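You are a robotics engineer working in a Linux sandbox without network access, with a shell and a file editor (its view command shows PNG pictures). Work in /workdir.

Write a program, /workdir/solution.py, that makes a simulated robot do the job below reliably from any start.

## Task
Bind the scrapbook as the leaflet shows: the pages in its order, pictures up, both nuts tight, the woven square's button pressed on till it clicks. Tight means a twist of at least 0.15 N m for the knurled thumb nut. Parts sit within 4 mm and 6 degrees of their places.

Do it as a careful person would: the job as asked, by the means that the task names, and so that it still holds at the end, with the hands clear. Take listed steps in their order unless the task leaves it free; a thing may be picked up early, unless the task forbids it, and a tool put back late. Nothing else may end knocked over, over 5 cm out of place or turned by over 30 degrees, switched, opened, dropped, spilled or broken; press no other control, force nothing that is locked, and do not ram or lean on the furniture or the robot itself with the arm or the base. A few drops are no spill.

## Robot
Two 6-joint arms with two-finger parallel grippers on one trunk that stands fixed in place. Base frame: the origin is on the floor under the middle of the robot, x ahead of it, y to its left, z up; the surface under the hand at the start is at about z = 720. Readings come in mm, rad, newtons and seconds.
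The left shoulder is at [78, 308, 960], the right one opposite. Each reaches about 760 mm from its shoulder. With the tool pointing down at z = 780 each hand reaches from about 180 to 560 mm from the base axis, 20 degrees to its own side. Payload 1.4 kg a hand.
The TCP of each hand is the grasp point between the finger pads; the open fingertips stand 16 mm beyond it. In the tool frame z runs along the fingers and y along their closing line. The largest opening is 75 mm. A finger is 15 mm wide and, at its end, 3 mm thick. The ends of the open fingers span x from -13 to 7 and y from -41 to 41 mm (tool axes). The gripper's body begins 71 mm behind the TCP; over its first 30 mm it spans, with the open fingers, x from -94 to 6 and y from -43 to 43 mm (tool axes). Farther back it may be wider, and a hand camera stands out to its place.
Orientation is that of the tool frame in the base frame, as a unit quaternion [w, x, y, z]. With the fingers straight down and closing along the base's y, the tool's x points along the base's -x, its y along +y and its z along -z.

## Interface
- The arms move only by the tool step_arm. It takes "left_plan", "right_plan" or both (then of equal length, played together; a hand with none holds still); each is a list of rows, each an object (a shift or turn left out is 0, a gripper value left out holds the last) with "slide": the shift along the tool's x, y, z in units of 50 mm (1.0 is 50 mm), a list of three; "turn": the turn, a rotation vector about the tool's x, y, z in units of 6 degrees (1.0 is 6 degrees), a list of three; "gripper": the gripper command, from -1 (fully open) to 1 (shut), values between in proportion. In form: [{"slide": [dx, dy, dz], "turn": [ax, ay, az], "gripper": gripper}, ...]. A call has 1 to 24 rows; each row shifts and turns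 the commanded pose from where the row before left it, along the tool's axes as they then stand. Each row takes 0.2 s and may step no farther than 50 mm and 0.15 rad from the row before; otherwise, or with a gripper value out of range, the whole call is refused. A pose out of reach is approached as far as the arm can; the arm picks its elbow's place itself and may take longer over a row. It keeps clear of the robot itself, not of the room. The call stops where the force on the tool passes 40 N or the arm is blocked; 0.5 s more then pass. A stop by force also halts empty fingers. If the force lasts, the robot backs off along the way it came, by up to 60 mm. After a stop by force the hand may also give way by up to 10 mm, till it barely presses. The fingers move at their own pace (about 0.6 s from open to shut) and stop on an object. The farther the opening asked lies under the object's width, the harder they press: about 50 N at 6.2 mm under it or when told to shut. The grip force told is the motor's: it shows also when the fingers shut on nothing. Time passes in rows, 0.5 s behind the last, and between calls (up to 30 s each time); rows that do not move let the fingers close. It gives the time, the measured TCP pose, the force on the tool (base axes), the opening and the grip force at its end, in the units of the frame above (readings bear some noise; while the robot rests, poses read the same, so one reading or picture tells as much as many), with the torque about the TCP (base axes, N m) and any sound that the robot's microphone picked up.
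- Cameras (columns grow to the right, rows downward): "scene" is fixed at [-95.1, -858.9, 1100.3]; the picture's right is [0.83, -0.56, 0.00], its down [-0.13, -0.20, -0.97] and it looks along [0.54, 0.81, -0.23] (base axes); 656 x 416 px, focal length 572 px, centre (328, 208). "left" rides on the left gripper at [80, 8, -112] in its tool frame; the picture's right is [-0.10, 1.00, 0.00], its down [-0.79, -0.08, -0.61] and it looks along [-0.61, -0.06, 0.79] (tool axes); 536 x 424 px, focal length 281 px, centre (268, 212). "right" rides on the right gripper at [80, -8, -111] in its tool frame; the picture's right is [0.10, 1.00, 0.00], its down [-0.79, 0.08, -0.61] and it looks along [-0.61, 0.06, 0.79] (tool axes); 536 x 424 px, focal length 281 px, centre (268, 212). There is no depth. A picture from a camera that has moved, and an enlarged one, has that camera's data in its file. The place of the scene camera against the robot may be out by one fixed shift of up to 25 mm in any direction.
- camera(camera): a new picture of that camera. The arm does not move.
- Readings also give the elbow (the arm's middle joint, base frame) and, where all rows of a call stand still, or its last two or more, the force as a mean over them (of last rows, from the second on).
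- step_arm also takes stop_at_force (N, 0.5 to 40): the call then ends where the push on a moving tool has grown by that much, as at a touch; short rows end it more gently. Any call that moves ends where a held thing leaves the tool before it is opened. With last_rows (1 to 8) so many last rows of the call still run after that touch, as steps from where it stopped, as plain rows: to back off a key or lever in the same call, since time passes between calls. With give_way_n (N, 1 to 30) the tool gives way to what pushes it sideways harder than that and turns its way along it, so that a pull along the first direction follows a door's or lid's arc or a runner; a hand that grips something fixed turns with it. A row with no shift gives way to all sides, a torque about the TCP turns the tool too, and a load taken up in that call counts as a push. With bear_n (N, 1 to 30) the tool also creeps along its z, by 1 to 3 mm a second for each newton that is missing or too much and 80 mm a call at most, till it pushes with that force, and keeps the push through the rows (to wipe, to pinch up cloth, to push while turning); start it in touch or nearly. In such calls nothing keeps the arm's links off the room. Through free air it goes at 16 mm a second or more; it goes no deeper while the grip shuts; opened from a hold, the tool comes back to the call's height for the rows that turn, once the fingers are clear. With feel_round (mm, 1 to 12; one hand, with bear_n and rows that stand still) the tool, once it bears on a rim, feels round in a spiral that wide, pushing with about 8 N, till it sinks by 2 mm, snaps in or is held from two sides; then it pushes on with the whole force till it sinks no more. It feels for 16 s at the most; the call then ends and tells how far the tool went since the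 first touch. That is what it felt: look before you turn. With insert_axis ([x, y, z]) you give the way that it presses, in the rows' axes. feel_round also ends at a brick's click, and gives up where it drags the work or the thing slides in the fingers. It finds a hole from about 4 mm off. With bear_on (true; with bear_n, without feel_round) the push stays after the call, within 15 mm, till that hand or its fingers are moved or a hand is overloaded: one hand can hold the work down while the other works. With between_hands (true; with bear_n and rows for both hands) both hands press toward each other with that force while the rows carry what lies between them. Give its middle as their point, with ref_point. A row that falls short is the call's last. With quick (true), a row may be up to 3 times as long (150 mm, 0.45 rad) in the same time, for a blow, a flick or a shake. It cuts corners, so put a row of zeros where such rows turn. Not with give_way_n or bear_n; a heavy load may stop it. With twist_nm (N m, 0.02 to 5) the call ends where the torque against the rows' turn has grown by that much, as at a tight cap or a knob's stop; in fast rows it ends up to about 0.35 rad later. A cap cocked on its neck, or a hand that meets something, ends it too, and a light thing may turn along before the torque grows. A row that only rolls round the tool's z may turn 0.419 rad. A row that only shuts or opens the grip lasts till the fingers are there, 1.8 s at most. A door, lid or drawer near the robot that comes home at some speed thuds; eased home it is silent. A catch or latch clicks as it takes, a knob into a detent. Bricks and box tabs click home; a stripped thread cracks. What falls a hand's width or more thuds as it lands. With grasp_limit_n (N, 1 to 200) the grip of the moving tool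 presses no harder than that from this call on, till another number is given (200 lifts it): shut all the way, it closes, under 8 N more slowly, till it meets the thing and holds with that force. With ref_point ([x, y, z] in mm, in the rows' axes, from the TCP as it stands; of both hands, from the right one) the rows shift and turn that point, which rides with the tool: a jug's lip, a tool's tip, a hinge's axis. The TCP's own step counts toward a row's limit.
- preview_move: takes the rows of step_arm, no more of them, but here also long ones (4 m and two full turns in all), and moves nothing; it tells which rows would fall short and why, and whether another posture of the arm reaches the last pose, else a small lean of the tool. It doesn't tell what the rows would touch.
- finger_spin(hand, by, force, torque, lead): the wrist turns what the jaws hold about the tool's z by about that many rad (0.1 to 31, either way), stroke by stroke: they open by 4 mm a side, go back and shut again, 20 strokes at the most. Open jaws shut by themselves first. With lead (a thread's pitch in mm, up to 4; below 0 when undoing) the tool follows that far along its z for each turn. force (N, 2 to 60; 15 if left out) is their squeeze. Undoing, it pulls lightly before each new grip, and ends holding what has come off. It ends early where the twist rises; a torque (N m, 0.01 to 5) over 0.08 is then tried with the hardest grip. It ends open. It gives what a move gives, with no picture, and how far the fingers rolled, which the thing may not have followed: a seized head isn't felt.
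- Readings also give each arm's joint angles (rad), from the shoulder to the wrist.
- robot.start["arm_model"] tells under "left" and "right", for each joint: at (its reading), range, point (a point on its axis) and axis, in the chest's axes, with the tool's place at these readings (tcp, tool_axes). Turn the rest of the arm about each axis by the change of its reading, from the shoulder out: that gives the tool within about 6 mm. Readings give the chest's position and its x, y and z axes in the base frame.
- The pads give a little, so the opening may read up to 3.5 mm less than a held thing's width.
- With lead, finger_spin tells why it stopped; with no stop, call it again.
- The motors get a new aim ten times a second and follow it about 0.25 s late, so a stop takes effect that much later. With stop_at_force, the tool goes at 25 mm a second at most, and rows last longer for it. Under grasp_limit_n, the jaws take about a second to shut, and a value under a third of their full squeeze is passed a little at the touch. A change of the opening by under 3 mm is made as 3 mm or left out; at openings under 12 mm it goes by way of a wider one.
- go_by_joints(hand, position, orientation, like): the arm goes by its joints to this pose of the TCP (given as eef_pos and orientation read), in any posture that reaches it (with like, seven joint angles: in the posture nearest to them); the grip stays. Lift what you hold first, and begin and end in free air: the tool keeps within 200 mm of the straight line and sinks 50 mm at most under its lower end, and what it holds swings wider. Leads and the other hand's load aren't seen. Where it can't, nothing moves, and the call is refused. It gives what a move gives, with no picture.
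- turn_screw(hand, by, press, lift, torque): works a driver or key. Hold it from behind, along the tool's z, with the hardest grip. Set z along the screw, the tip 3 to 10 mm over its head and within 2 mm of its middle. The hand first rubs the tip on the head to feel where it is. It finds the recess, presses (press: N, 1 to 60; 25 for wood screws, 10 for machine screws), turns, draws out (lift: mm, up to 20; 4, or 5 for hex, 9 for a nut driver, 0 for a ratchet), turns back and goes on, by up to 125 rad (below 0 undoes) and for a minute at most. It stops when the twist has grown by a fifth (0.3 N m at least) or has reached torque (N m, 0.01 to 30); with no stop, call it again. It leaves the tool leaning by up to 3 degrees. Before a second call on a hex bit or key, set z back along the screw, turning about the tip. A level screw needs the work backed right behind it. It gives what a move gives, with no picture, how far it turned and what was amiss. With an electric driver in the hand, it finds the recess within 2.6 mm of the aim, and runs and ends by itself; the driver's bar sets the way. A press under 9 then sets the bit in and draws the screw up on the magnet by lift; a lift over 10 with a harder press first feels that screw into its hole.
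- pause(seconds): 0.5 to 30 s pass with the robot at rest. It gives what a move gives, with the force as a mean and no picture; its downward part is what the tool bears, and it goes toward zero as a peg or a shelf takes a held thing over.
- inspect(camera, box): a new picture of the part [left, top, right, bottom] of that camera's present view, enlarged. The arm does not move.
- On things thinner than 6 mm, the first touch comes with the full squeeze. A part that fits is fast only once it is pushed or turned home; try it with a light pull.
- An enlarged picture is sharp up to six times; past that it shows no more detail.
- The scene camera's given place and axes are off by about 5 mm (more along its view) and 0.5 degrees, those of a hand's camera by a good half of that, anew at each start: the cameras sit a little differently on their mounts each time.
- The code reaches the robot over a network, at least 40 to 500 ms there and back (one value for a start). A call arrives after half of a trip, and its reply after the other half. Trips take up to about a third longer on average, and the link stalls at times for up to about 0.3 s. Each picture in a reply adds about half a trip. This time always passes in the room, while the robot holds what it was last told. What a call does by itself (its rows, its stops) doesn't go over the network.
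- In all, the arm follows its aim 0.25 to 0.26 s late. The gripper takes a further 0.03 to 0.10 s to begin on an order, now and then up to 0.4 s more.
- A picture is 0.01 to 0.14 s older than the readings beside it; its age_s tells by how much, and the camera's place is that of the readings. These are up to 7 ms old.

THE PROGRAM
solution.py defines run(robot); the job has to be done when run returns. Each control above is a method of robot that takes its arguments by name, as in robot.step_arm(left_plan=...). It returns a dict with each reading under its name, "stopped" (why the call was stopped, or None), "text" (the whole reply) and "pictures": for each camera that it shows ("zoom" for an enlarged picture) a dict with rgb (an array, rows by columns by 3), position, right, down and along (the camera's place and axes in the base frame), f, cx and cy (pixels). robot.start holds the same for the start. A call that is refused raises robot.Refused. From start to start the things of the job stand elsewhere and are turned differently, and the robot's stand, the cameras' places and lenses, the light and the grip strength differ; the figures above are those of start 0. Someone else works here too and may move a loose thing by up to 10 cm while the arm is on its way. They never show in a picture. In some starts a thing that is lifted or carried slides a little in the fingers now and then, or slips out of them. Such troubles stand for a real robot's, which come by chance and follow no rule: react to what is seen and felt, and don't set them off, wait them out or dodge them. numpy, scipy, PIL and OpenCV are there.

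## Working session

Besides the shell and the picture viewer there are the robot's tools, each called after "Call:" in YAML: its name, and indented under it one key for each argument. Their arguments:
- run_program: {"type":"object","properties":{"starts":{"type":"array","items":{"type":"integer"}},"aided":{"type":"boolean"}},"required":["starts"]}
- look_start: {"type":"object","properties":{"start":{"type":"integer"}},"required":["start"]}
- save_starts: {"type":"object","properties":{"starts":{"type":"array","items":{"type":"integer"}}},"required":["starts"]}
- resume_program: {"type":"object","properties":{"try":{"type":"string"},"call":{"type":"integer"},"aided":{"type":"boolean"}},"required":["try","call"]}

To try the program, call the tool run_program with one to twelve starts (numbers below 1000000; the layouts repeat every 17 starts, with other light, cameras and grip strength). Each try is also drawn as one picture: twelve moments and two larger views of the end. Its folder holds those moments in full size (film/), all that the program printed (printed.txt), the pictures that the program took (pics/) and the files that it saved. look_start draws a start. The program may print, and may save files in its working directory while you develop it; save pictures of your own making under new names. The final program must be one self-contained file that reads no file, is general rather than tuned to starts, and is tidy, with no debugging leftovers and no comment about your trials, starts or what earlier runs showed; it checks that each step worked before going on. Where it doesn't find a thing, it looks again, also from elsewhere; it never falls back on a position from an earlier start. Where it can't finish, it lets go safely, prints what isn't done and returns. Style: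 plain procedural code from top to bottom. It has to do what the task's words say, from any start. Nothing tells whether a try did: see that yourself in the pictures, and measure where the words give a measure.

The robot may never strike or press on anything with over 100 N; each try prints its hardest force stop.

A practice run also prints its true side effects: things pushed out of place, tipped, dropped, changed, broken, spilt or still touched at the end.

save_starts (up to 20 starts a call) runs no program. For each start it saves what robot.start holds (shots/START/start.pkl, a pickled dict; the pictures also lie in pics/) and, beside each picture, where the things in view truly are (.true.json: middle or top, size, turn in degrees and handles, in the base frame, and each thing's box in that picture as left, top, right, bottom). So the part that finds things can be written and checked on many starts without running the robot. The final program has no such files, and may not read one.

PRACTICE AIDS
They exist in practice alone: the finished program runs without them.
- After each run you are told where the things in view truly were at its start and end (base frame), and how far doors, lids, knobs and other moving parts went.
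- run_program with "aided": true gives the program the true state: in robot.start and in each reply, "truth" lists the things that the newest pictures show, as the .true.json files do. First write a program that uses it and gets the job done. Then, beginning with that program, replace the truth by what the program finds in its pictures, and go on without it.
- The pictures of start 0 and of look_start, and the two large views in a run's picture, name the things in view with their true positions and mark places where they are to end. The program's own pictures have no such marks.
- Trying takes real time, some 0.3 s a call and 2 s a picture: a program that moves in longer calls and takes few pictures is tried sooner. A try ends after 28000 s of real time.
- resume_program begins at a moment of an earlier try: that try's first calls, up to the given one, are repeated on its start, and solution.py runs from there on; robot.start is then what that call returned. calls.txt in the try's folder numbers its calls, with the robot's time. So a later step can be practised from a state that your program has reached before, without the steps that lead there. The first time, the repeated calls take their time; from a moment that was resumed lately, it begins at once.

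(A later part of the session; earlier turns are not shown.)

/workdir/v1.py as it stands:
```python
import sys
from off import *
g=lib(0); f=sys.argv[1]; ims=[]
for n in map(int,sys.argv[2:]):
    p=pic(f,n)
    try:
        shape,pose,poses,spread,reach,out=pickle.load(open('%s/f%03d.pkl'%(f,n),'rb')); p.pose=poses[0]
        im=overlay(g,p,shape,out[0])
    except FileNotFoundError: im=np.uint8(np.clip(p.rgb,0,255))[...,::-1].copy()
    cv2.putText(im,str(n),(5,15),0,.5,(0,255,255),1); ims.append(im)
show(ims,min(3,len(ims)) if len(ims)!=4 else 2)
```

```bash
cd /workdir && tail -12 runs/032_start102/calls.txt | cut -c1-260; for s in 102 103 104 105 106 107 108 112 113 116 117 118; do echo == $s; grep -E "post |turning|tighten|nut end|stopped|LOST|lack|reach" runs/032_start$s/notes.txt | cut -c1-200; done
```

```text
954 2015.8 s step_arm
955 2016.1 s inspect
956 2017.5 s step_arm
957 2018.5 s step_arm
958 2019.5 s step_arm
959 2020.5 s step_arm
960 2021.5 s step_arm
961 2023.2 s step_arm
962 2024.2 s go_by_joints
963 2025.8 s step_arm
964 2027.7 s step_arm
965 2032.1 s step_arm
== 102
1110 p187 post 0.57 [-1.54 -0.63 -1.03] -0.5227877227661248
1124 p193 turning right 10 60 -60
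1578 p213 stopped: stopped in row 8 (right hand): the held thing left the tool; the commanded pose is now the measured one
1608 p214   tighten -50 friction 0.072 [0.08 0.12 0.12 0.18 0.09 0.12 0.13 0.2  0.09 0.21 0.19 0.24 0.23 0.25 0.24 0.28 0.31]
1613 p216 nut end 0.86 [-28.05   0.32  28.53  -0.15  -0.34   0.  ]
1657 p225 post 0.51 [-1.62  0.11 -1.06] -0.5227877227661248
1745 p259 turning right 10 60 -60
2008 p271 stopped: stopped in row 24 (right hand): the torque grew by the amount asked; the commanded pose is now the measured one
== 103
1023 p163 post 0.57 [-0.72 -1.48 -1.02] 40.302198324434784
1036 p169 turning right 10 60 -60
1468 p189 stopped: stopped in row 6 (right hand): the torque grew by the amount asked; the commanded pose is now the measured one
1504 p190   tighten -72 friction 0.070 [ 0.03  0.05  0.1   0.11  0.12  0.13  0.15  0.15  0.17  0.19  0.18  0.22  0.13  0.14  0.1  -0.1   0.02  0.14  0.19  0.19  0.26  0.25  0.23  0.27  0.31]
1509 p192 nut end 0.87 [-27.78  -0.72  28.18  -0.02  -0.    -0.  ]
1546 p199 post 0.57 [ 0.73 -0.66  0.56] 0.30219832443478734
1559 p205 turning left 10 60 -60
1592 p208 stopped: stopped in row 5 (left hand): the torque grew by the amount asked; the commanded pose is now the measured one
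1634 p209   tighten -116 friction 0.074 [-0.03 -0.03  0.02 -0.03 -0.03 -0.01 -0.03 -0.01  0.04 -0.08 -0.04  0.   -0.02 -0.04 -0.02 -0.02 -0.05 -0.01 -0.02 -0.06 -0.03  0.01 -0.03 -0.02 -0.07 -0.   -0.
1788 p216 stopped: stopped in row 10 (left hand): the torque grew by the amount asked; the commanded pose is now the measured one
1833 p217   tighten -116 friction 0.058 [-0.03  0.02 -0.03 -0.02 -0.01 -0.03 -0.06 -0.02 -0.02  0.01 -0.04  0.01  0.01 -0.03  0.   -0.02 -0.02  0.04 -0.01 -0.    0.01 -0.03 -0.01  0.02 -0.01 -0.    0.
1849 p218 stopped: stopped in row 4 (left hand): the torque grew by the amount asked; the commanded pose is now the measured one
1889 p219   tighten -116 friction 0.058 [-0.01 -0.    0.04 -0.03  0.02 -0.03 -0.03  0.01 -0.01 -0.02 -0.02  0.03  0.02 -0.03 -0.01 -0.02  0.01  0.01  0.01  0.02 -0.04 -0.01 -0.03 -0.01  0.04 -0.07 -0.
2086 p228 stopped: stopped in row 4 (left hand): the torque grew by the amount asked; the commanded pose is now the measured one
2114 p229   tighten -40 friction 0.062 [0.07 0.1  0.13 0.13 0.16 0.15 0.18 0.21 0.22 0.22 0.26 0.26 0.26 0.27 0.32]
2118 p231 nut end 0.86 [27.62 -0.4  28.04 -0.17 -0.05  0.  ]
== 104
 235 p050 lack right 0.2533025280742631
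 943 p166 post 0.57 [-1.39  0.59 -1.25] -1.6651673621456364
 954 p172 turning right 10 60 -60
1304 p188 stopped: stopped in row 24 (right hand): the torque grew by the amount asked; the commanded pose is now the measured one
1345 p189   tighten -116 friction 0.066 [-0.04  0.02 -0.06 -0.03 -0.02  0.04  0.01 -0.02 -0.05 -0.03 -0.01 -0.05 -0.02  0.02 -0.03 -0.04 -0.01 -0.05  0.03  0.   -0.04 -0.04  0.01  0.   -0.07 -0.07 -0.
1409 p192 stopped: stopped in row 3 (right hand): the torque grew by the amount asked; the commanded pose is now the measured one
1440 p193   tighten -68 friction 0.069 [0.01 0.1  0.04 0.04 0.06 0.05 0.07 0.12 0.11 0.07 0.16 0.18 0.22 0.2  0.2  0.26 0.24 0.25 0.23 0.23 0.26 0.24 0.32]
1444 p195 nut end 0.86 [-27.78   2.5   27.65  -0.13   0.02  -0.  ]
1511 p209 post 0.57 [0.22 0.82 0.29] -1.6651673621456364
1522 p215 turning left 30 30 -90
1589 p219 stopped: stopped in row 18 (left hand): the torque grew by the amount asked; the commanded pose is now the measured one
1628 p220   tighten -116 friction 0.062 [-0.01 -0.01 -0.05 -0.03  0.01  0.01 -0.01  0.02  0.01 -0.06  0.   -0.02  0.02 -0.02 -0.01  0.02 -0.01 -0.08 -0.03 -0.04 -0.02  0.05 -0.01 -0.01 -0.01 -0.03  0.
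1670 p222 stopped: stopped in row 24 (left hand): the torque grew by the amount asked; the commanded pose is now the measured one
1713 p223   tighten -116 friction 0.064 [ 0.   -0.01 -0.04  0.    0.04 -0.   -0.    0.01 -0.02 -0.   -0.01 -0.02 -0.01 -0.02 -0.01 -0.02 -0.03  0.01 -0.03 -0.04  0.03 -0.02 -0.02 -0.01  0.01  0.01  0.
1728 p224 stopped: stopped in row 5 (left hand): the torque grew by the amount asked; the commanded pose is now the measured one
1764 p225   tighten -116 friction 0.064 [-0.03 -0.04 -0.02  0.02 -0.03 -0.03 -0.04 -0.01 -0.04 -0.04 -0.   -0.   -0.07 -0.05 -0.03 -0.01 -0.02 -0.05 -0.03 -0.03 -0.03 -0.   -0.05 -0.07 -0.05 -0.07 -0.
1877 p230 stopped: stopped in row 23 (left hand): the torque grew by the amount asked; the commanded pose is now the measured one
1917 p231   tighten -116 friction 0.065 [ 0.01 -0.03 -0.04 -0.05 -0.02 -0.06 -0.01 -0.   -0.04 -0.01  0.01 -0.   -0.03 -0.01 -0.01  0.01  0.01  0.   -0.05  0.01 -0.02 -0.01 -0.01 -0.01 -0.04  0.05 -0.
1937 p232 stopped: stopped in row 22 (left hand): the torque grew by the amount asked; the commanded pose is now the measured one
1981 p233   tighten -116 friction 0.065 [-0.05 -0.06 -0.06 -0.04 -0.04 -0.02  0.01 -0.03 -0.07 -0.04 -0.02 -0.04 -0.03 -0.03 -0.04 -0.01 -0.03 -0.07 -0.08 -0.05 -0.03  0.02 -0.04 -0.05 -0.01  0.04  0.
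2063 p237 stopped: stopped in row 4 (left hand): the torque grew by the amount asked; the commanded pose is now the measured one
2092 p238   tighten -68 friction 0.067 [-0.02 -0.05  0.03  0.01  0.03  0.01  0.09  0.05  0.09  0.1   0.13  0.14  0.17  0.19  0.17  0.24  0.17  0.22  0.19  0.29  0.24  0.32]
2096 p240 nut end 0.87 [27.78 -0.22 27.07 -0.09  0.05 -0.  ]
== 105
 888 p158 post 0.57 [ 0.17 -0.04  0.11] 1.5703964649860385
 902 p166 turning left 10 60 -60
1299 p186 stopped: stopped in row 13 (left hand): the held thing left the tool; the commanded pose is now the measured one
1321 p187   tighten -36 friction 0.068 [0.16 0.11 0.12 0.15 0.13 0.14 0.18 0.21 0.22 0.24 0.25 0.25 0.28 0.29]
1325 p189 nut end 0.87 [-27.83  -0.32  28.2   -0.3   -0.11  -0.  ]
1368 p198 post 0.57 [1.38 0.13 0.94] 1.5703964649860385
1378 p204 turning left 10 60 -60
1770 p224 stopped: stopped in row 11 (left hand): the torque grew by the amount asked; the commanded pose is now the measured one
1792 p225   tighten -34 friction 0.065 [0.08 0.1  0.15 0.16 0.17 0.19 0.18 0.17 0.28 0.25 0.21 0.27 0.29 0.31]
1795 p227 nut end 0.86 [26.99  1.08 28.22 -0.25 -0.07  0.  ]
== 106
== 107
1091 p167 post 0.57 [0.67 0.18 0.45] 1.3017510584122054
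1110 p175 turning left 10 60 -60
1518 p195 stopped: stopped in row 5 (left hand): the torque grew by the amount asked; the commanded pose is now the measured one
1544 p196   tighten -44 friction 0.071 [0.06 0.1  0.09 0.14 0.11 0.13 0.21 0.15 0.19 0.27 0.19 0.22 0.23 0.27 0.27 0.28]
1549 p198 nut end 0.86 [-27.95  -0.25  27.89  -0.24  -0.08  -0.  ]
1588 p205 post 0.51 [1.   1.42 0.64] -8.698248941587796
1670 p251 post 0.57 [-1.08  0.13 -1.6 ] 1.3017510584122054
1685 p269 post 0.54 [-0.51  0.29 -1.87] 1.3017510584122054
1766 p316 post 0.57 [-0.68  1.21 -1.33] 21.301751058412204
1886 p373 post 0.57 [-0.37  0.4  -1.9 ] 1.3017510584122054
1914 p385 turning left 10 60 -60
== 108
 240 p051 lack right 0.1663054127843111
 984 p170 post 0.54 [ 1.22 -0.82  1.24] -30.784351955299645
 995 p176 turning left 10 60 -60
1408 p196 stopped: stopped in row 11 (left hand): the torque grew by the amount asked; the commanded pose is now the measured one
1433 p197   tighten -38 friction 0.070 [0.1  0.17 0.1  0.17 0.17 0.19 0.16 0.18 0.26 0.21 0.25 0.24 0.23 0.29 0.28 0.32]
1437 p199 nut end 0.86 [-28.37   1.86  27.65  -0.24   0.31  -0.  ]
1504 p211 post 0.49 [ 0.83 -0.9   1.32] -30.784351955299645
1517 p219 turning left 30 30 -90
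1931 p239 stopped: stopped in row 7 (left hand): the torque grew by the amount asked; the commanded pose is now the measured one
1956 p240   tighten -44 friction 0.092 [0.03 0.07 0.02 0.18 0.09 0.17 0.1  0.18 0.22 0.22 0.26 0.2  0.22 0.24 0.25 0.35]
1960 p242 nut end 0.84 [27.47 -0.56 27.82  0.03 -0.07 -0.  ]
== 112
1146 p184 post 0.57 [-0.55 -0.22 -1.07] -0.4133495663451836
1160 p190 turning left 10 60 -60
1580 p210 stopped: stopped in row 5 (left hand): the torque grew by the amount asked; the commanded pose is now the measured one
1619 p211   tighten -70 friction 0.076 [-0.05  0.04  0.04  0.1   0.08  0.09  0.1   0.15  0.1   0.14  0.13  0.18  0.19  0.15  0.14  0.16  0.23  0.18  0.25  0.31  0.21  0.23  0.27  0.25  0.29]
1624 p213 nut end 0.85 [-27.87   0.41  28.06  -0.05   0.07  -0.  ]
1754 p232 post 0.57 [ 0.43 -0.23  0.3 ] -10.413349566345184
1774 p240 turning right 10 60 -60
== 113
 200 p050 lack right 0.16981102159554418
 855 p162 post 0.57 [-1.2  -0.61 -1.4 ] 10.92009209075876
 869 p170 turning left 10 60 -60
1153 p185 stopped: stopped in row 19 (left hand): the held thing left the tool; the commanded pose is now the measured one
1193 p186   tighten -116 friction 0.067 [-0.05 -0.03 -0.03 -0.06 -0.06 -0.04 -0.05 -0.   -0.01 -0.02 -0.04 -0.03 -0.04  0.02 -0.02  0.01 -0.01 -0.01 -0.03 -0.05  0.02 -0.04 -0.02 -0.05 -0.04  0.02  0.
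1271 p190 stopped: stopped in row 21 (left hand): the held thing left the tool; the commanded pose is now the measured one
1296 p191   tighten -34 friction 0.068 [0.09 0.21 0.16 0.16 0.15 0.19 0.17 0.2  0.21 0.24 0.24 0.24 0.25 0.32 0.34]
1300 p193 nut end 0.85 [-27.66  -1.06  27.95  -0.15   0.18  -0.  ]
1366 p205 post 0.51 [ 1.13 -0.37  1.3 ] -9.07990790924124
1421 p233 turning left 25 30 -90
1642 p244 stopped: stopped in row 21 (left hand): the torque grew by the amount asked; the commanded pose is now the measured one
1681 p245   tighten -116 friction 0.060 [-0.02 -0.04 -0.03  0.01 -0.05 -0.   -0.02 -0.03 -0.01 -0.01 -0.03 -0.03 -0.   -0.04 -0.03  0.01  0.03 -0.02 -0.02 -0.06 -0.03 -0.05 -0.04 -0.04 -0.03 -0.02 -0.
1853 p253 stopped: stopped in row 13 (left hand): the torque grew by the amount asked; the commanded pose is now the measured one
1884 p254   tighten -82 friction 0.070 [-0.04 -0.02 -0.05 -0.02  0.01  0.02  0.07  0.01  0.05  0.01 -0.13  0.06  0.15  0.07  0.1   0.11  0.12  0.21  0.17  0.21  0.22  0.24  0.28  0.29]
1888 p256 nut end 0.87 [26.95  0.25 28.04 -0.29 -0.11  0.  ]
== 116
1098 p190 post 0.57 [-1.74 -0.11 -1.07] 28.55310122006591
1112 p198 turning left 10 60 -60
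1501 p218 stopped: stopped in row 6 (left hand): the torque grew by the amount asked; the commanded pose is now the measured one
1529 p219   tighten -56 friction 0.072 [0.04 0.07 0.09 0.03 0.09 0.13 0.13 0.16 0.21 0.2  0.18 0.23 0.2  0.25 0.24 0.25 0.23 0.23 0.28 0.31]
1533 p221 nut end 0.86 [-27.94   2.14  28.19  -0.07  -0.05  -0.  ]
1611 p233 post 0.57 [ 0.02  1.09 -0.2 ] -1.4468987799340882
1622 p239 turning right 10 60 -60
1866 p251 stopped: stopped in row 24 (right hand): the torque grew by the amount asked; the commanded pose is now the measured one
1909 p252   tighten -116 friction 0.052 [ 0.02 -0.01 -0.05 -0.   -0.03  0.01 -0.03 -0.03 -0.   -0.01  0.05  0.02 -0.01 -0.01 -0.   -0.   -0.02 -0.02  0.04  0.   -0.   -0.03  0.02  0.    0.02  0.04  0.
2056 p259 stopped: stopped in row 16 (right hand): the torque grew by the amount asked; the commanded pose is now the measured one
2076 p260   tighten -30 friction 0.052 [0.08 0.13 0.1  0.2  0.22 0.19 0.27 0.22 0.23 0.34 0.28]
2080 p262 nut end 0.85 [27.41  0.53 28.13 -0.27  0.    0.  ]
== 117
 243 p050 lack right 0.07830439346698626
 923 p174 post 0.57 [1.53 0.   1.07] 1.1919667349203718
 933 p180 turning left 10 60 -60
1314 p200 stopped: stopped in row 6 (left hand): the torque grew by the amount asked; the commanded pose is now the measured one
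1341 p201   tighten -48 friction 0.071 [0.02 0.1  0.11 0.11 0.09 0.19 0.15 0.18 0.28 0.19 0.2  0.23 0.25 0.12 0.27 0.31 0.32]
1345 p203 nut end 0.85 [-27.68  -0.57  27.73  -0.27   0.14   0.  ]
1392 p211 post 0.57 [-1.28  1.21 -1.1 ] 21.191966734920367
1409 p221 turning left 15 60 -60
1829 p241 stopped: stopped in row 7 (left hand): the torque grew by the amount asked; the commanded pose is now the measured one
1850 p242   tighten -32 friction 0.049 [-0.01  0.14  0.14  0.14  0.13  0.18  0.16  0.18  0.26  0.23  0.25  0.3   0.29]
1853 p244 nut end 0.85 [26.18  1.14 27.9  -0.19 -0.26  0.  ]
== 118
 213 p046 stopped: stopped in row 11 (right hand): the held thing left the tool; the commanded pose is now the measured one
 213 p046 LOST right 0.0 3.7
```

```bash
cd /workdir && sed -n '/checkpoint 12nut/,$p' runs/032_start112/notes.txt | cut -c1-220 | head -60; tail -22 runs/032_start112/calls.txt; sed -n '/checkpoint 14square/,$p' runs/032_start104/notes.txt | cut -c1-200 | head -40
```

```text
1624 p213 checkpoint 12nut call 787
1624 p213 ---- nut
1665 p218 nut score 0.52 share 0.45 [ 85.61  73.99 -19.65   0.14   0.07  -0.  ]
1692 p223 nut score 0.76 share 0.86 [ -65.54 -120.36  -17.92   -0.      0.06   -0.  ]
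1692 p223 nut plan (np.float64(0.7428122605160938), 'right', np.int64(-40), 10)
1708 p225   near 0.17 [ 7.35 -0.68  4.06 -0.01 -0.07 -0.  ]
1708 p225 ---- nut
1719 p227 nut score 0.80 share 0.85 [-113.95  -49.43  -17.48   -0.02   -0.05   -0.  ]
1719 p227 nut plan (np.float64(0.7428122605160938), 'right', np.int64(40), 10)
1734 p229   near 0.91 [-0.61 -0.31 -0.39 -0.07  0.   -0.  ]
1741 p229   grip nut 24.0 28.8
1754 p231   cover 0.78 [ 1.05  0.37  0.64 -0.24 -0.11  0.02]
1754 p232 post 0.57 [ 0.43 -0.23  0.3 ] -10.413349566345184
1757 p233   cover 0.77 [ 1.62 -0.27  0.86 -0.25 -0.14 -0.01]
1757 p234   seen 0.86 [26.52 -0.06 51.29  0.05 -0.2  -9.94] moved [-1.22  0.39 -0.88]
1757 p235   cover 0.76 [ 1.57 -0.33  0.9  -0.22 -0.15  0.01]
1757 p236   seen 0.88 [26.33  0.02 51.33  0.17 -0.02 -9.94] moved [-0.19  0.07  0.03]
1763 p237   cover 0.77 [ 0.03  1.49  0.12 -0.21 -0.13  0.16]
1763 p238   seen 0.87 [29.29 -1.72 37.78  0.25  0.1  -9.82] moved [ 1.04 -1.66  0.63]
1763 p238   dip 0 [0. 0.] [0. 0. 0.] [-0.5 -0.3  4.9]
1769 p239   cover 0.78 [ 0.18  0.71  0.29 -0.23 -0.17  0.52]
1769 p240   seen 0.85 [ 27.21  -0.23  32.69   0.09  -0.73 -10.51] moved [-1.49  0.66 -0.29]
1769 p240   dip 1 [0. 0.] [-0.67  1.19 -0.14] [ 1.3 -0.8  1.8]
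1774 p240 turning right 10 60 -60
1780 p242   nut 0.85 [27.6   2.53 34.47 -0.29 -0.08  0.  ]
1794 p242 checkpoint 13nut call 868
848 1758.5 s inspect
849 1762.9 s step_arm
850 1763.3 s inspect
851 1763.8 s inspect
852 1768.8 s step_arm
853 1769.1 s inspect
854 1769.6 s inspect
855 1770.8 s go_by_joints
856 1772.5 s step_arm
857 1774.3 s step_arm
858 1780.2 s step_arm
859 1780.5 s camera
860 1781.0 s inspect
861 1783.4 s step_arm
862 1784.5 s step_arm
863 1785.5 s step_arm
864 1786.5 s step_arm
865 1789.2 s step_arm
866 1790.2 s go_by_joints
867 1791.8 s step_arm
868 1793.7 s step_arm
869 1798.4 s step_arm
2427 p396 checkpoint 14square call 1469
2427 p396 ---- button
2441 p398 button score 0.69 share 0.30 [ 73.53  72.62 -18.1   -0.01   0.02   0.  ]
2444 p400 button score 0.80 share 0.25 [352.12 219.97 -14.95   0.01  -0.    -0.  ]
2444 p401 button score 0.79 share 0.79 [ 80.71  28.72 -19.19  -0.06  -0.     0.  ]
2444 p401 button plan (np.float64(0.31368655057179173), 'right', np.int64(20), 25)
2457 p403   near 0.11 [ 1.09  1.27  1.46  0.06  0.   -0.  ]
2457 p403 ---- button
2465 p405 button score 0.68 share 0.39 [ 73.9   72.98 -17.91  -0.02   0.04  -0.  ]
2468 p407 button score 0.80 share 0.33 [350.22 231.53 -16.85  -0.     0.01   0.  ]
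2468 p408 button score 0.74 share 0.79 [ 80.68  29.03 -19.51  -0.04  -0.02   0.  ]
2468 p408 button plan (np.float64(0.3102250744236148), 'right', np.int64(20), 25)
2484 p410   near 0.06 [ 0.94 -7.57 -0.82  0.04  0.01  0.  ]
2484 p410 ---- button
2493 p412 button score 0.67 share 0.38 [ 74.67  73.8  -18.46  -0.01   0.03   0.  ]
2493 p413 button score 0.53 share 0.34 [  3.44  78.34 -19.11  -0.01  -0.    -0.  ]
2496 p415 button score 0.80 share 0.21 [347.52 222.66 -20.12   0.01  -0.02   0.  ]
2496 p416 button score 0.77 share 0.77 [ 80.36  28.58 -18.57  -0.04   0.03  -0.  ]
2496 p416 button plan (np.float64(0.3187124080242326), 'right', np.int64(20), 25)
2509 p418   near 0.14 [ 1.22  1.85  1.67  0.03 -0.02 -0.  ]
2509 p418 ---- button
2517 p420 button score 0.69 share 0.37 [ 74.79  73.74 -18.43  -0.01   0.03   0.  ]
2517 p421 button score 0.53 share 0.36 [  3.7   78.38 -19.06  -0.01   0.01  -0.  ]
2521 p423 button score 0.81 share 0.15 [346.14 223.65 -20.51  -0.01  -0.01  -0.  ]
2521 p424 button score 0.80 share 0.78 [ 80.68  28.65 -19.07  -0.04   0.01  -0.  ]
2521 p424 button plan (np.float64(0.31474223371309284), 'right', np.int64(20), 25)
2534 p426   near 0.11 [ 1.49  0.39  1.53  0.05 -0.01 -0.  ]
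2534 p426 ---- button
2542 p428 button score 0.69 share 0.32 [ 74.94  72.68 -18.39   0.     0.01  -0.  ]
2545 p430 button score 0.80 share 0.78 [ 80.55  28.48 -19.14  -0.04   0.01  -0.  ]
2545 p430 button plan (np.float64(0.32030612593132834), 'right', np.int64(20), 25)
2557 p432   near 0.14 [ 0.63  2.08  1.47  0.03 -0.01 -0.  ]
2557 p432 checkpoint 15button call 1541
```

```bash
cd /workdir && sed -n '/checkpoint 12nut/,$p' runs/032_start107/notes.txt | grep -v "  cover" | cut -c1-180 | head -120
```

```text
1549 p198 checkpoint 12nut call 778
1549 p198 ---- nut
1554 p200 nut score 0.71 share 0.90 [102.68 -45.85 -18.24  -0.01  -0.02  -0.  ]
1554 p200 nut plan (np.float64(0.5480557782516293), 'left', np.int64(-30), 20)
1569 p202   near 0.92 [5.4  1.06 1.25 0.09 0.05 0.  ]
1580 p202   grip nut 23.8 28.8
1588 p205 post 0.51 [1.   1.42 0.64] -8.698248941587796
1590 p207   seen 0.88 [ 24.21   2.71  50.26  -0.01   0.33 -10.03] moved [-1.52  0.27  0.96]
1590 p209   seen 0.86 [ 23.54   2.85  50.62  -0.08   0.75 -10.03] moved [-0.67  0.13  0.36]
1596 p211   seen 0.87 [ 28.29   5.09  39.5   -0.03   0.42 -10.01] moved [1.08 3.27 0.86]
1596 p211   dip 0 [0. 0.] [0. 0. 0.] [-0.7  1.9  7. ]
1601 p213   seen 0.86 [27.72  3.39 39.43  0.24  1.18 -9.98] moved [ 0.22 -0.3   0.23]
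1601 p213   dip 1 [0. 0.] [ 0.66 -2.94  0.01] [-1.5  1.7  7.5]
1606 p215   seen 0.88 [ 29.8    0.51  39.27   0.08   1.78 -10.15] moved [-0.1  -0.69 -0.11]
1606 p215   dip 2 [0. 0.] [ 1.34 -3.92  0.  ] [-1.3  1.4  7. ]
1612 p217   seen 0.47 [33.18 -1.64 39.49 -0.61 -3.68 -9.84] moved [ 0.54 -0.15  1.55]
1612 p218   seen 0.87 [32.41 -1.96 37.25  0.78 11.27 -9.85] moved [-0.22 -0.5  -0.7 ]
1612 p218   dip 3 [0.49 0.35] [ 0.94 -3.49  0.08] [-1.7  0.4  5. ]
1616 p220   seen 0.64 [ 29.45   1.76  54.87   0.25   3.91 -10.05] moved [ 2.11 -0.26  5.08]
1616 p222   seen 0.66 [ 29.26   2.9   55.11   0.16   2.84 -10.06] moved [-0.21  1.14  0.24]
1622 p224   seen 0.64 [29.54  2.96 40.02  0.02 -1.64 -9.89] moved [0.67 0.7  2.36]
1622 p224   dip 0 [0. 0.] [0. 0. 0.] [-2.7  2.6  8.5]
1627 p226   seen 0.54 [29.37  4.23 40.33  0.36 -2.16 -9.82] moved [0.14 0.96 0.27]
1627 p227   seen 0.59 [28.8   2.52 40.17  0.45 -1.7  -9.82] moved [-0.39 -0.77  0.11]
1627 p227   dip 1 [0. 0.] [-0.38 -1.26 -0.09] [-2.   1.4  9.4]
1633 p229   seen 0.60 [28.75  3.33 40.23  0.7  -2.05 -9.99] moved [-0.11  1.22  0.11]
1633 p229   dip 2 [0. 0.] [-0.25 -1.81 -0.18] [-3.8  3.1  9.4]
1638 p231   seen 0.62 [28.5   3.13 40.83  0.68 -1.83 -9.65] moved [-0.14 -0.13  0.64]
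1638 p231   dip 3 [0.49 0.35] [-0.09 -2.78 -0.19] [-3.8  3.1  8.3]
1644 p233   seen 0.62 [ 28.25   3.43  40.55   0.81  -1.81 -10.2 ] moved [-0.31  0.42 -0.29]
1644 p233   dip 4 [-0.19  0.57] [ 0.43 -3.46 -0.36] [-3.8  3.4  8.7]
1649 p235   seen 0.62 [ 28.03   3.22  41.14   1.08  -1.69 -10.01] moved [-0.09 -0.24  0.78]
1649 p235   dip 5 [-0.6  0. ] [ 0.76 -4.18 -0.26] [-4.5  2.5 10.5]
1654 p237   seen 0.64 [28.05  3.11 41.24  1.02 -1.55 -9.89] moved [-0.03  0.06  0.16]
1654 p237   dip 6 [-0.19 -0.57] [ 0.97 -5.08 -0.25] [-3.5  2.8  9.7]
1659 p239   seen 0.66 [28.75  5.55 40.9   1.18 -2.01 -9.62] moved [ 0.28  2.47 -0.22]
1659 p239   dip 7 [ 0.49 -0.35] [ 1.39 -6.21 -0.31] [-4.   3.  10.5]
1661 p241   seen 0.54 [30.47  3.64 49.66  0.88  5.94 -9.87] moved [-0.22  1.21 -2.  ]
1661 p242   seen 0.49 [29.56  3.04 48.9   0.34  1.23 -9.89] moved [-1.11  0.59 -2.76]
1661 p243   seen 0.44 [31.57  7.7  51.23  1.5  14.03 -9.77] moved [ 0.78  5.3  -0.43]
1661 p244   seen 0.55 [29.2  -1.64 47.81  0.24 -1.01 -9.93] moved [-1.37 -4.1  -3.85]
1661 p245   seen 0.50 [31.16  5.77 52.59  2.01 18.45 -9.71] moved [0.43 3.35 0.93]
1661 p246   seen 0.53 [ 32.9    3.13  55.43  -0.78 -11.82  -9.97] moved [2.22 0.76 3.77]
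1661 p247   seen 0.45 [31.35  6.84 52.84  2.07 19.79 -9.64] moved [0.58 4.43 1.18]
1661 p248   seen 0.51 [ 30.85   4.27  47.68  -0.94 -14.02 -10.01] moved [ 0.15  1.85 -3.98]
1661 p248 ---- nut
1670 p251 post 0.57 [-1.08  0.13 -1.6 ] 1.3017510584122054
1672 p253   seen 0.57 [24.2   1.56 52.67  0.28  0.49 -0.11] moved [ 0.87 -0.34  2.73]
1672 p254   seen 0.54 [24.55  1.09 52.44  0.36  0.32 -0.11] moved [ 1.23 -0.81  2.5 ]
1672 p255   seen 0.50 [23.72  0.4  52.49  0.22  2.22 -0.06] moved [ 0.42 -1.51  2.55]
1672 p256   seen 0.52 [25.18  1.61 52.24  0.4  -1.67 -0.15] moved [ 1.85 -0.27  2.31]
1672 p257   seen 0.59 [25.43  1.46 56.38  0.19 18.31  0.03] moved [ 2.1  -0.42  6.44]
1672 p259   seen 0.57 [25.29  3.23 56.01  0.03 18.97  0.06] moved [-0.18  1.77 -0.37]
1672 p260   seen 0.53 [24.26  9.02 54.73  0.24 10.82  0.01] moved [-1.34  7.53 -1.65]
1672 p261   seen 0.55 [26.18  4.78 56.08  0.04 19.4   0.09] moved [ 0.68  3.34 -0.3 ]
1672 p262   seen 0.42 [24.78  5.63 55.47  0.26 15.96 -0.03] moved [-0.74  4.15 -0.91]
1672 p263   seen 0.43 [25.31  4.01 52.44  0.14 33.45  0.16] moved [-0.17  2.55 -3.94]
1672 p264   seen 0.57 [24.19  6.   54.62  0.17 11.74 -0.07] moved [-1.34  4.51 -1.76]
1672 p265   seen 0.47 [25.73  3.79 51.8   0.3  39.    0.18] moved [ 0.25  2.34 -4.58]
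1672 p266   seen 0.50 [22.15 -1.71 51.94  0.38  0.07 -0.16] moved [-3.2  -3.24 -4.44]
1672 p266 ---- nut
1685 p269 post 0.54 [-0.51  0.29 -1.87] 1.3017510584122054
1687 p271   seen 0.66 [24.27 -1.49 57.01  0.47  0.3   0.  ] moved [ 0.07 -2.19  2.65]
1687 p273   seen 0.62 [24.22 -4.19 56.95  0.42  0.35  0.  ] moved [ 0.02 -2.7  -0.06]
1693 p275   seen 0.68 [37.52 -2.03 44.72 -0.41 -3.37  0.38] moved [ 0.02  3.97 -0.14]
1693 p275   dip 0 [0. 0.] [0. 0. 0.] [-1.8  0.2  6.7]
1698 p277   seen 0.65 [32.63 -4.3  47.8  -1.03 -2.4   0.03] moved [ 0.22 -2.05 -3.  ]
1698 p277   dip 1 [0. 0.] [-8.06  1.69 -0.31] [-5.1  1.6 10.5]
1703 p279   seen 0.68 [31.84 -2.26 48.59 -0.69 -2.12  0.39] moved [ 0.14 -1.65 -2.43]
1703 p279   dip 2 [0. 0.] [-10.68   3.93  -0.32] [-1.6  1.4  8.3]
1706 p281   seen 0.69 [27.15  2.09 52.94  0.58 -0.72  0.23] moved [-0.01 -0.04  0.65]
1706 p283   seen 0.70 [27.14  1.21 52.99  0.6  -0.76  0.23] moved [ 0.01 -0.88  0.06]
1712 p285   seen 0.63 [36.46 -3.13 47.23 -0.49 -2.79  0.46] moved [-0.02  0.48  0.67]
1712 p285   dip 0 [0. 0.] [0. 0. 0.] [-2.   1.7  7.9]
1717 p287   seen 0.66 [32.18 -1.75 47.85 -0.49 -2.36  0.32] moved [ 0.13 -0.44 -2.32]
1717 p287   dip 1 [0. 0.] [-7.23  2.58 -0.37] [-2.6  1.4  8.2]
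1722 p289   seen 0.64 [21.17  6.25 48.67  0.8  -2.1   0.12] moved [-0.04  2.32  3.27]
1722 p289   dip 2 [0. 0.] [-9.59  3.55 -0.53] [-9.7  2.5 14.8]
1728 p291   seen 0.64 [23.91  4.53 48.47  0.93 -1.5   0.17] moved [ 0.07 -1.02 -1.42]
1728 p291   dip 3 [0.49 0.35] [-6.36  0.65 -0.59] [-10.2   3.3  14.9]
1733 p293   seen 0.53 [26.81  4.97 47.58  1.42 -0.76  0.57] moved [ 0.13  1.5  -2.11]
1733 p294   seen 0.67 [26.73  4.36 48.44  0.89 -2.54  0.54] moved [ 0.06  0.89 -1.25]
1733 p294   dip 4 [-0.19  0.57] [-4.28 -1.25 -0.67] [-10.1   2.9  13.9]
1738 p296   seen 0.67 [28.68  4.75 44.63  0.87 -1.36  0.73] moved [ 0.19  2.71 -4.15]
1738 p296   dip 5 [-0.6  0. ] [-3.94 -2.98 -0.94] [-8.   2.7 13.5]
1741 p298   seen 0.70 [21.98  1.62 52.88  1.08 -0.45  0.02] moved [ 0.28 -2.85  6.41]
1741 p300   seen 0.67 [21.95 -0.48 52.81  0.79 -0.69  0.02] moved [ 0.01 -2.1  -0.08]
1747 p302   seen 0.68 [38.34 -5.04 47.95 -0.88 -2.12  0.29] moved [-0.02  0.11  0.34]
1747 p302   dip 0 [0. 0.] [0. 0. 0.] [-1.8  0.7  7.8]
1752 p304   seen 0.59 [32.67 -4.2  51.16 -1.39 -1.11  0.03] moved [ 0.2  -0.68 -1.36]
1752 p304   dip 1 [0. 0.] [-8.77  4.08 -0.23] [-1.2  0.7  7.9]
1757 p306   seen 0.46 [32.69 -3.26 47.89 -1.84  0.73  0.25] moved [ 0.28 -0.61 -3.42]
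1757 p307   seen 0.42 [32.74 -2.54 47.46 -1.87  0.17  0.26] moved [ 0.31  0.1  -3.85]
1757 p308   seen 0.43 [32.17 -4.9  50.77 -1.98 12.78  0.13] moved [-0.2  -2.27 -0.54]
1757 p309   seen 0.43 [32.36 -5.2  47.63 -1.83 -5.07  0.28] moved [-0.   -2.56 -3.68]
1757 p310   seen 0.47 [32.89 -6.51 51.39 -1.77 11.56  0.21] moved [ 0.55 -3.86  0.08]
1757 p311   seen 0.46 [ 31.51  -1.05  55.61  -1.8  -11.     0.3 ] moved [-0.95  1.57  4.3 ]
1757 p312   seen 0.48 [32.86 -5.21 50.27 -1.97 23.59  0.12] moved [ 0.49 -2.56 -1.04]
1757 p313   seen 0.52 [ 31.24  -5.12  51.63  -1.75 -22.8    0.39] moved [-1.13 -2.5   0.32]
1757 p313 ---- nut
1766 p316 post 0.57 [-0.68  1.21 -1.33] 21.301751058412204
1768 p318   seen 0.61 [28.59  2.77 48.4   0.34 -0.06 20.14] moved [ 0.31  0.48 -7.49]
1768 p320   seen 0.71 [28.74  2.43 48.58  0.76 -1.64 20.13] moved [ 0.15 -0.33  0.18]
1774 p322   seen 0.72 [34.66 -0.6  45.08 -0.27 -1.49 20.66] moved [-0.15  0.39  0.86]
1774 p322   dip 0 [0. 0.] [0. 0. 0.] [-1.9  0.9  6.9]
1780 p324   seen 0.68 [31.48  0.54 46.44 -1.26 -1.26 20.1 ] moved [-0.16  0.73 -1.72]
1780 p324   dip 1 [0. 0.] [-5.88  1.33 -0.52] [-2.  -0.9  6.8]
1785 p326   seen 0.66 [28.18  2.81 45.99 -0.48 -1.12 20.34] moved [-0.22  0.63 -0.39]
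1785 p326   dip 2 [0. 0.] [-7.95  1.62 -0.58] [-3.1  1.4  7.3]
1790 p328   seen 0.66 [27.49  5.98 46.37 -0.36 -2.16 20.03] moved [-1.14  3.25  0.49]
1790 p328   dip 3 [0.49 0.35] [-8.35  0.83 -0.75] [-2.5  0.7  8.1]
1792 p330   seen 0.61 [25.78  2.71 50.53  0.69 -1.13 20.08] moved [ 0.25 -0.7   0.2 ]
1792 p332   seen 0.62 [25.76  2.85 50.37  0.54  0.08 20.08] moved [-0.03  0.13 -0.16]
1798 p334   seen 0.70 [33.7   0.01 44.09 -0.76 -1.13 20.61] moved [-0.02 -0.08  0.28]
1798 p334   dip 0 [0. 0.] [0. 0. 0.] [-3.   0.6  7.6]
1803 p336   seen 0.69 [27.48  0.03 44.61 -0.26 -1.36 19.76] moved [-0.03  0.14 -0.96]
1803 p336   dip 1 [0. 0.] [-5.1   0.86 -0.49] [-3.2  0.7  7.1]
1808 p338   seen 0.70 [26.09  2.51 44.99 -0.58  0.11 19.86] moved [-0.38  1.18  1.47]
1808 p338   dip 2 [0. 0.] [-5.18  1.46 -0.37] [-5.1  0.   9.8]
1814 p340   seen 0.71 [28.81  2.07 43.87 -0.29 -1.59 20.07] moved [ 0.02  0.03 -1.06]
```

```bash
cd /workdir && sed -n '/checkpoint 12nut/,$p' runs/032_start107/notes.txt | grep "  cover" | cut -c1-180 | head -14; python3 v1.py runs/032_start107 203 204 205 206 207 210 211 214 215
```

```text
1588 p204   cover 0.70 [ 3.28 -1.09 -1.28  0.21 -0.14  0.42]
1590 p206   cover 0.64 [ 3.56 -1.33 -1.39  0.24 -0.2   0.49]
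1590 p208   cover 0.64 [ 3.64 -1.34 -1.36  0.24 -0.21  0.49]
1596 p210   cover 0.62 [ 2.35 -4.5  -2.09  0.47 -0.08  0.58]
1601 p212   cover 0.62 [ 2.08 -4.32 -2.03  0.42 -0.12  0.47]
1606 p214   cover 0.64 [ 2.01 -3.57 -1.9   0.33 -0.13  0.35]
1612 p216   cover 0.67 [ 1.48 -2.89 -1.72  0.24 -0.09  0.28]
1616 p219   cover 0.77 [ 4.35 -5.3  -0.55  0.17 -0.29  0.45]
1616 p221   cover 0.77 [ 4.34 -5.34 -0.57  0.16 -0.29  0.41]
1622 p223   cover 0.64 [-1.45 -1.54  0.26  0.25 -0.21 -0.22]
1627 p225   cover 0.63 [-1.68 -1.32  0.24  0.2  -0.18 -0.21]
1633 p228   cover 0.65 [-1.51 -1.74  0.21  0.25 -0.2  -0.2 ]
1638 p230   cover 0.75 [-1.83 -1.54  0.09  0.04 -0.34 -0.01]
1644 p232   cover 0.70 [-1.65 -1.94 -0.08  0.26 -0.24 -0.09]
```

View /tmp/m.png

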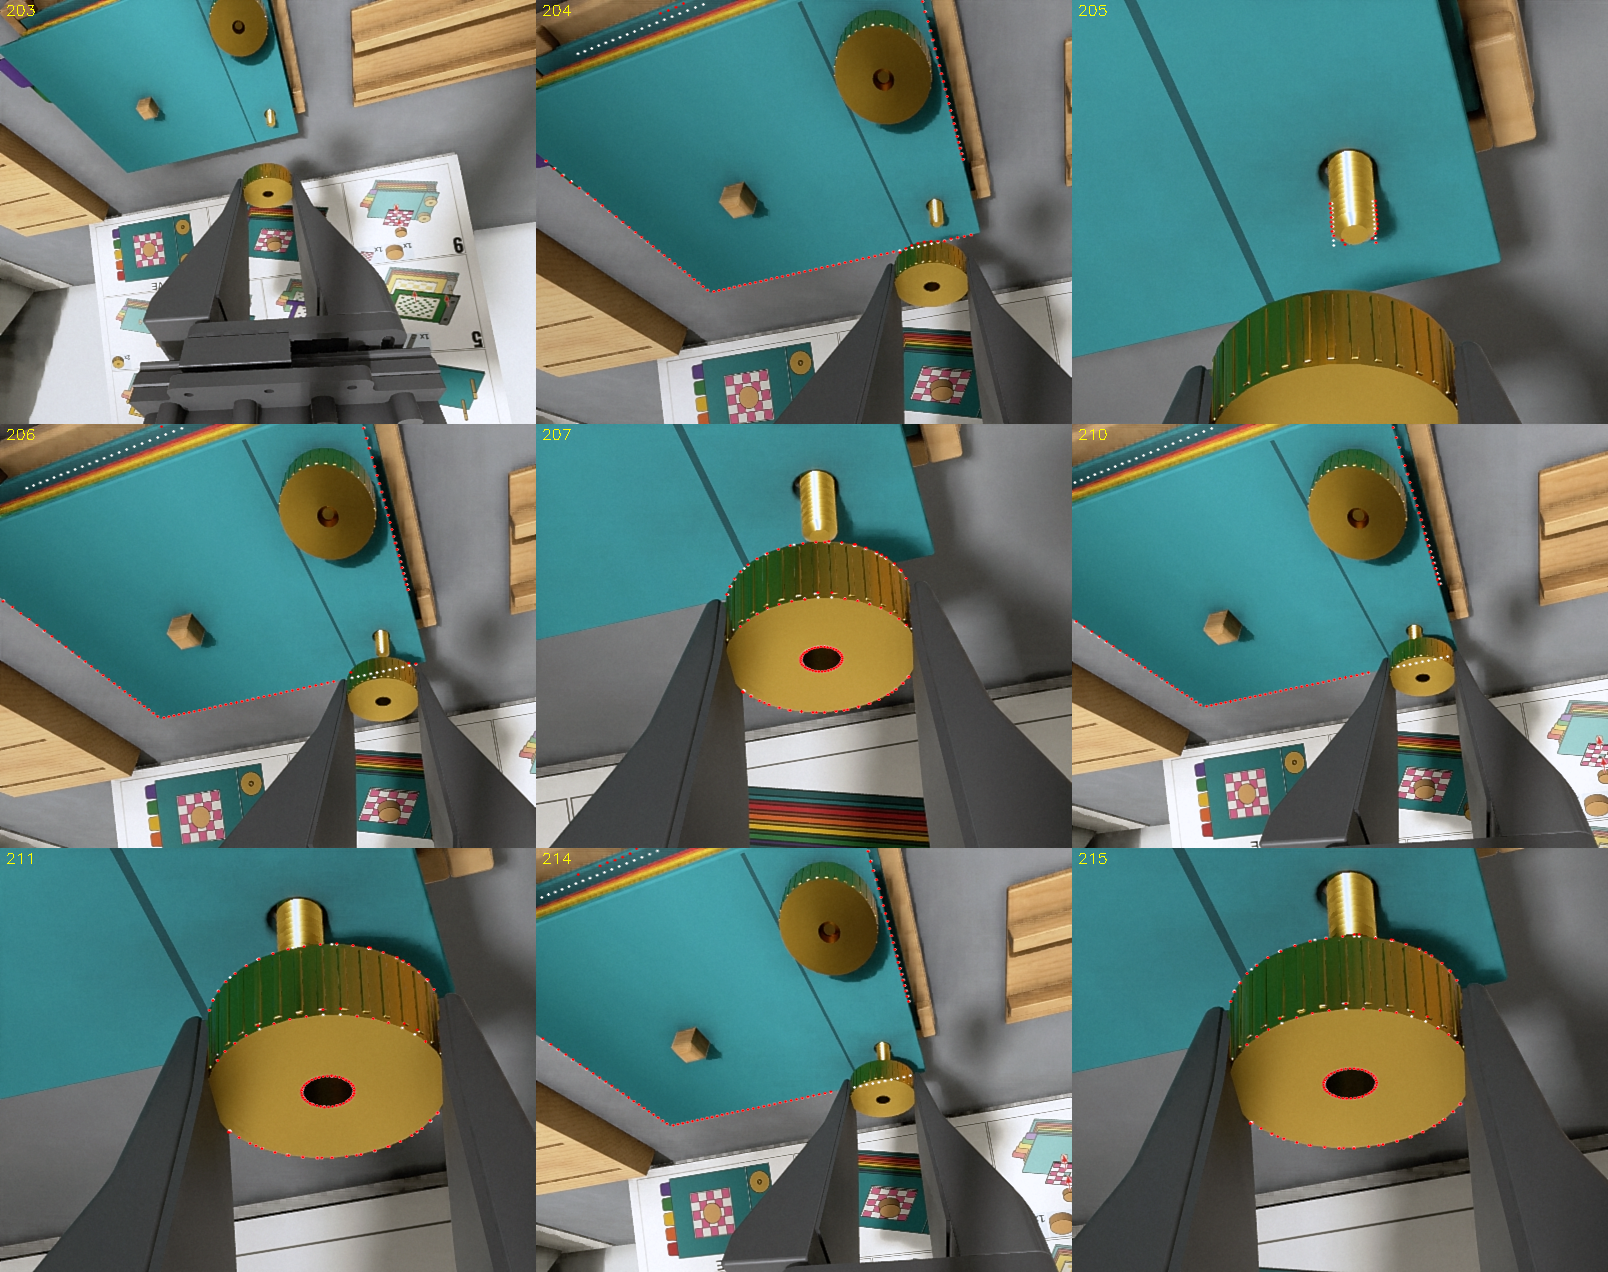

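```bash
cd /workdir && cat runs/032_start118/notes.txt | cut -c1-200 | sed -n 1,40p; python3 v1.py runs/032_start118 38 39 40 41 42 43 44 45 46
```

```text
 140 p038 leaflet 0.7975248694419861 211 0.0
 140 p038 checkpoint 00cal call 72
 140 p038 ---- red
 151 p040 red score 0.93 share 0.81 [  73.89 -225.69   -0.36]
 171 p040   grip red 3.7 59.6
 171 p040 lifted 3.7 0 [-0.5, -0.7, 0.0] [0. 0. 0. 0. 0. 0.]
 172 p040 lifted 3.7 0.0 [2.8, -0.6, -0.2] [ 1.59 -0.89  3.5  -0.01  0.33 -0.06]
 174 p040 lifted 3.7 0.0 [3.0, 0.0, -2.3] [ 1.08 -0.14  7.79 -0.01 -0.01  0.08]
 175 p040 lifted 3.7 0.0 [4.3, -0.8, -0.8] [ 3.33  0.18 18.87 -0.15 -0.81  0.03]
 176 p040 lifted 3.7 2.5 [-0.9, 0.5, -1.4] [-4.64 -0.88 20.94  0.07  0.73 -0.11]
 178 p040 lifted 3.7 1.25 [-5.4, -0.3, -1.4] [ 2.56 -0.04 43.67 -0.13 -2.25 -0.06]
 198 p042 watch left eye [-59. 180. 293.] share 0.78 [-0.37  1.87  2.42 -0.83 -0.01  0.13]
 201 p043   seen 0.94 [  3.82 -10.57  50.25 -26.17   0.53  -0.25] moved [ 3.1  -9.65 -2.08]
 201 p044   seen 0.94 [  3.95 -11.01  49.54 -26.36   0.4   -0.23] moved [ 0.13 -0.44 -0.71]
 206 p045   seen 0.90 [ -0.79   0.67  37.77 -26.51   0.3    0.04] moved [-0.19  0.65  0.45]
 206 p045   dip 0 [0. 0.] [0. 0. 0.] [-3.  -1.5  2.7]
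 210 p046   seen 0.88 [ -0.31   0.27  37.47 -26.5    0.22   0.04] moved [-0.14 -0.08 -0.12]
 210 p046   dip 1 [0. 0.] [ 0.63 -0.54  0.02] [-3.7 -1.9  1.5]
 213 p046 stopped: stopped in row 11 (right hand): the held thing left the tool; the commanded pose is now the measured one
 213 p046 ---- red
 213 p046 LOST right 0.0 3.7
 232 p050 ---- red
 256 p054 ---- red
 278 p058 ---- red
 301 p062 checkpoint 01red call 148
```

View /tmp/m.png

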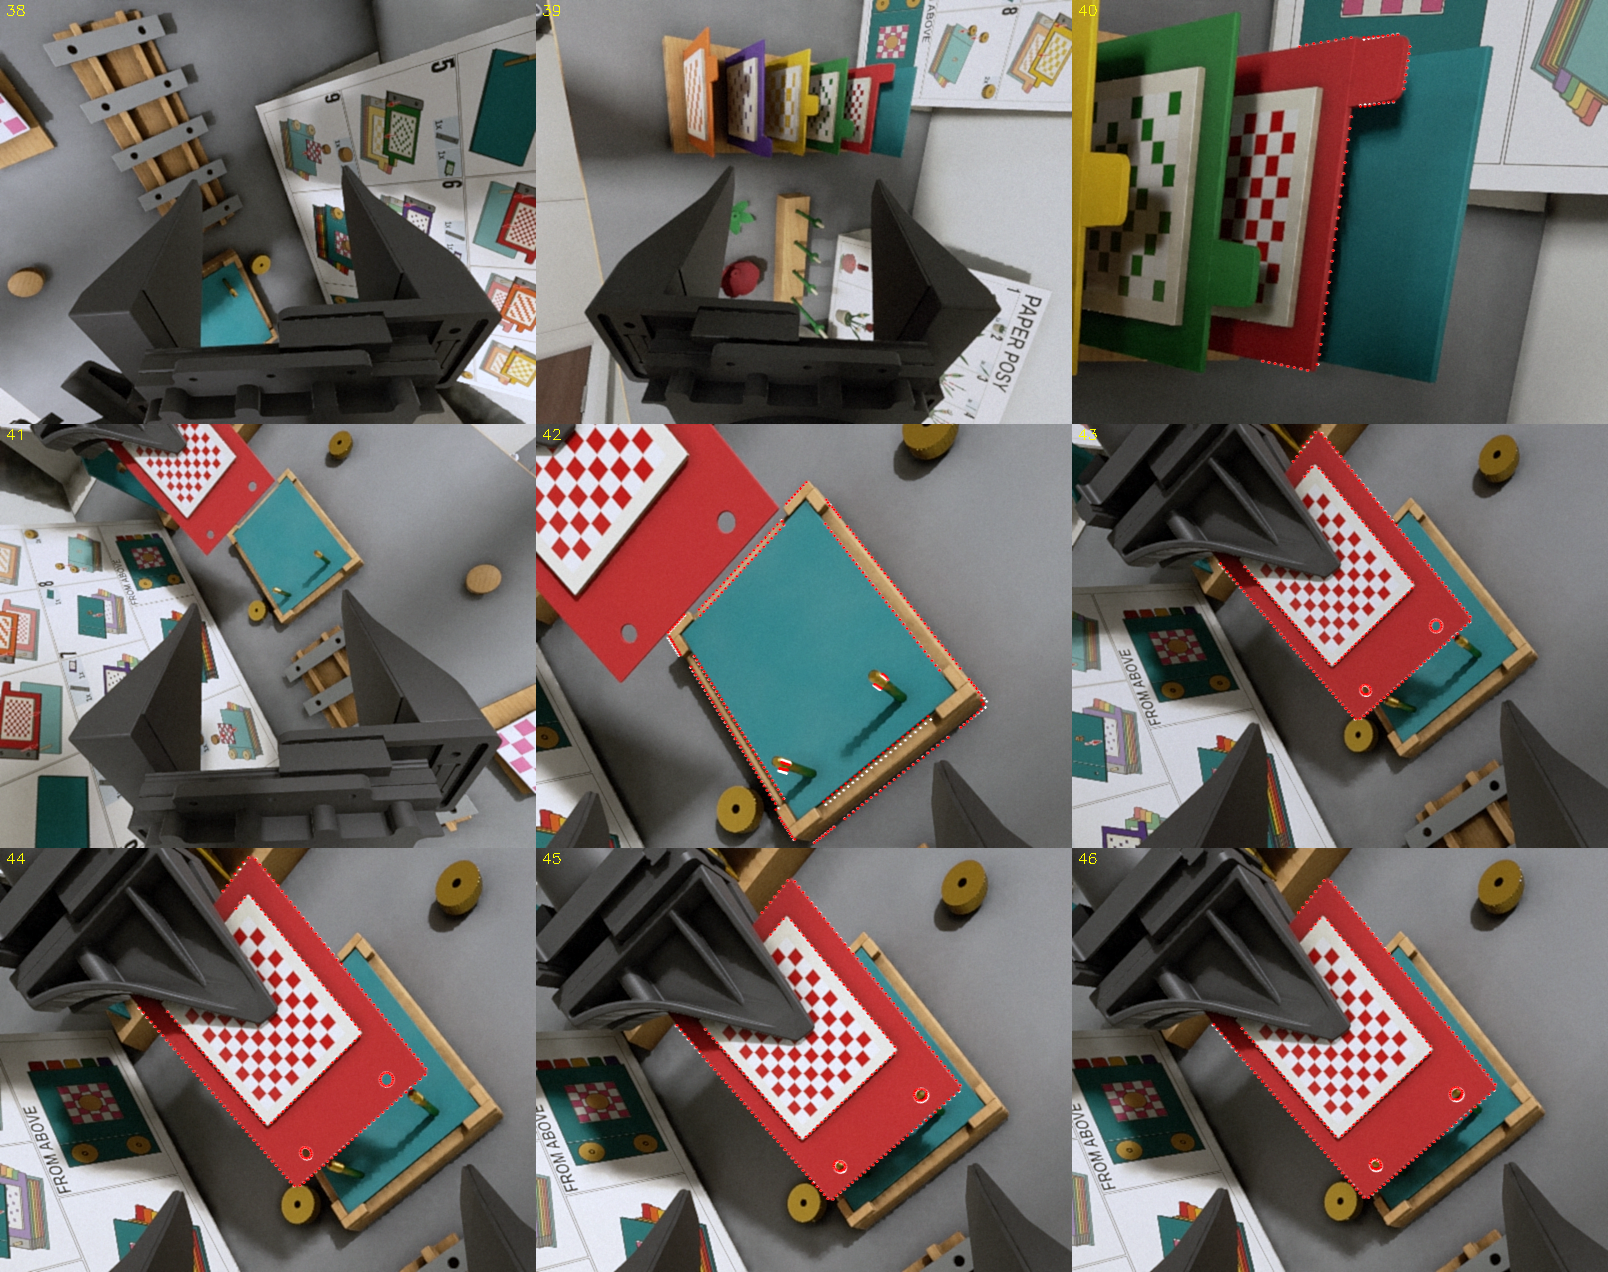

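```bash
cd /workdir && ls runs/032_start118 | grep -v "^[pf][0-9]" ; ls runs/032_start118/film
```

```text
calls.txt
ck_00cal.pkl
ck_01red.pkl
film
film.png
log.pkl
notes.txt
pics
printed.txt
solution.py
00_0s.png
01_22s.png
02_51s.png
03_70s.png
04_97s.png
05_119s.png
06_138s.png
07_162s.png
08_194s.png
09_230s.png
10_269s.png
11_310s.png
```

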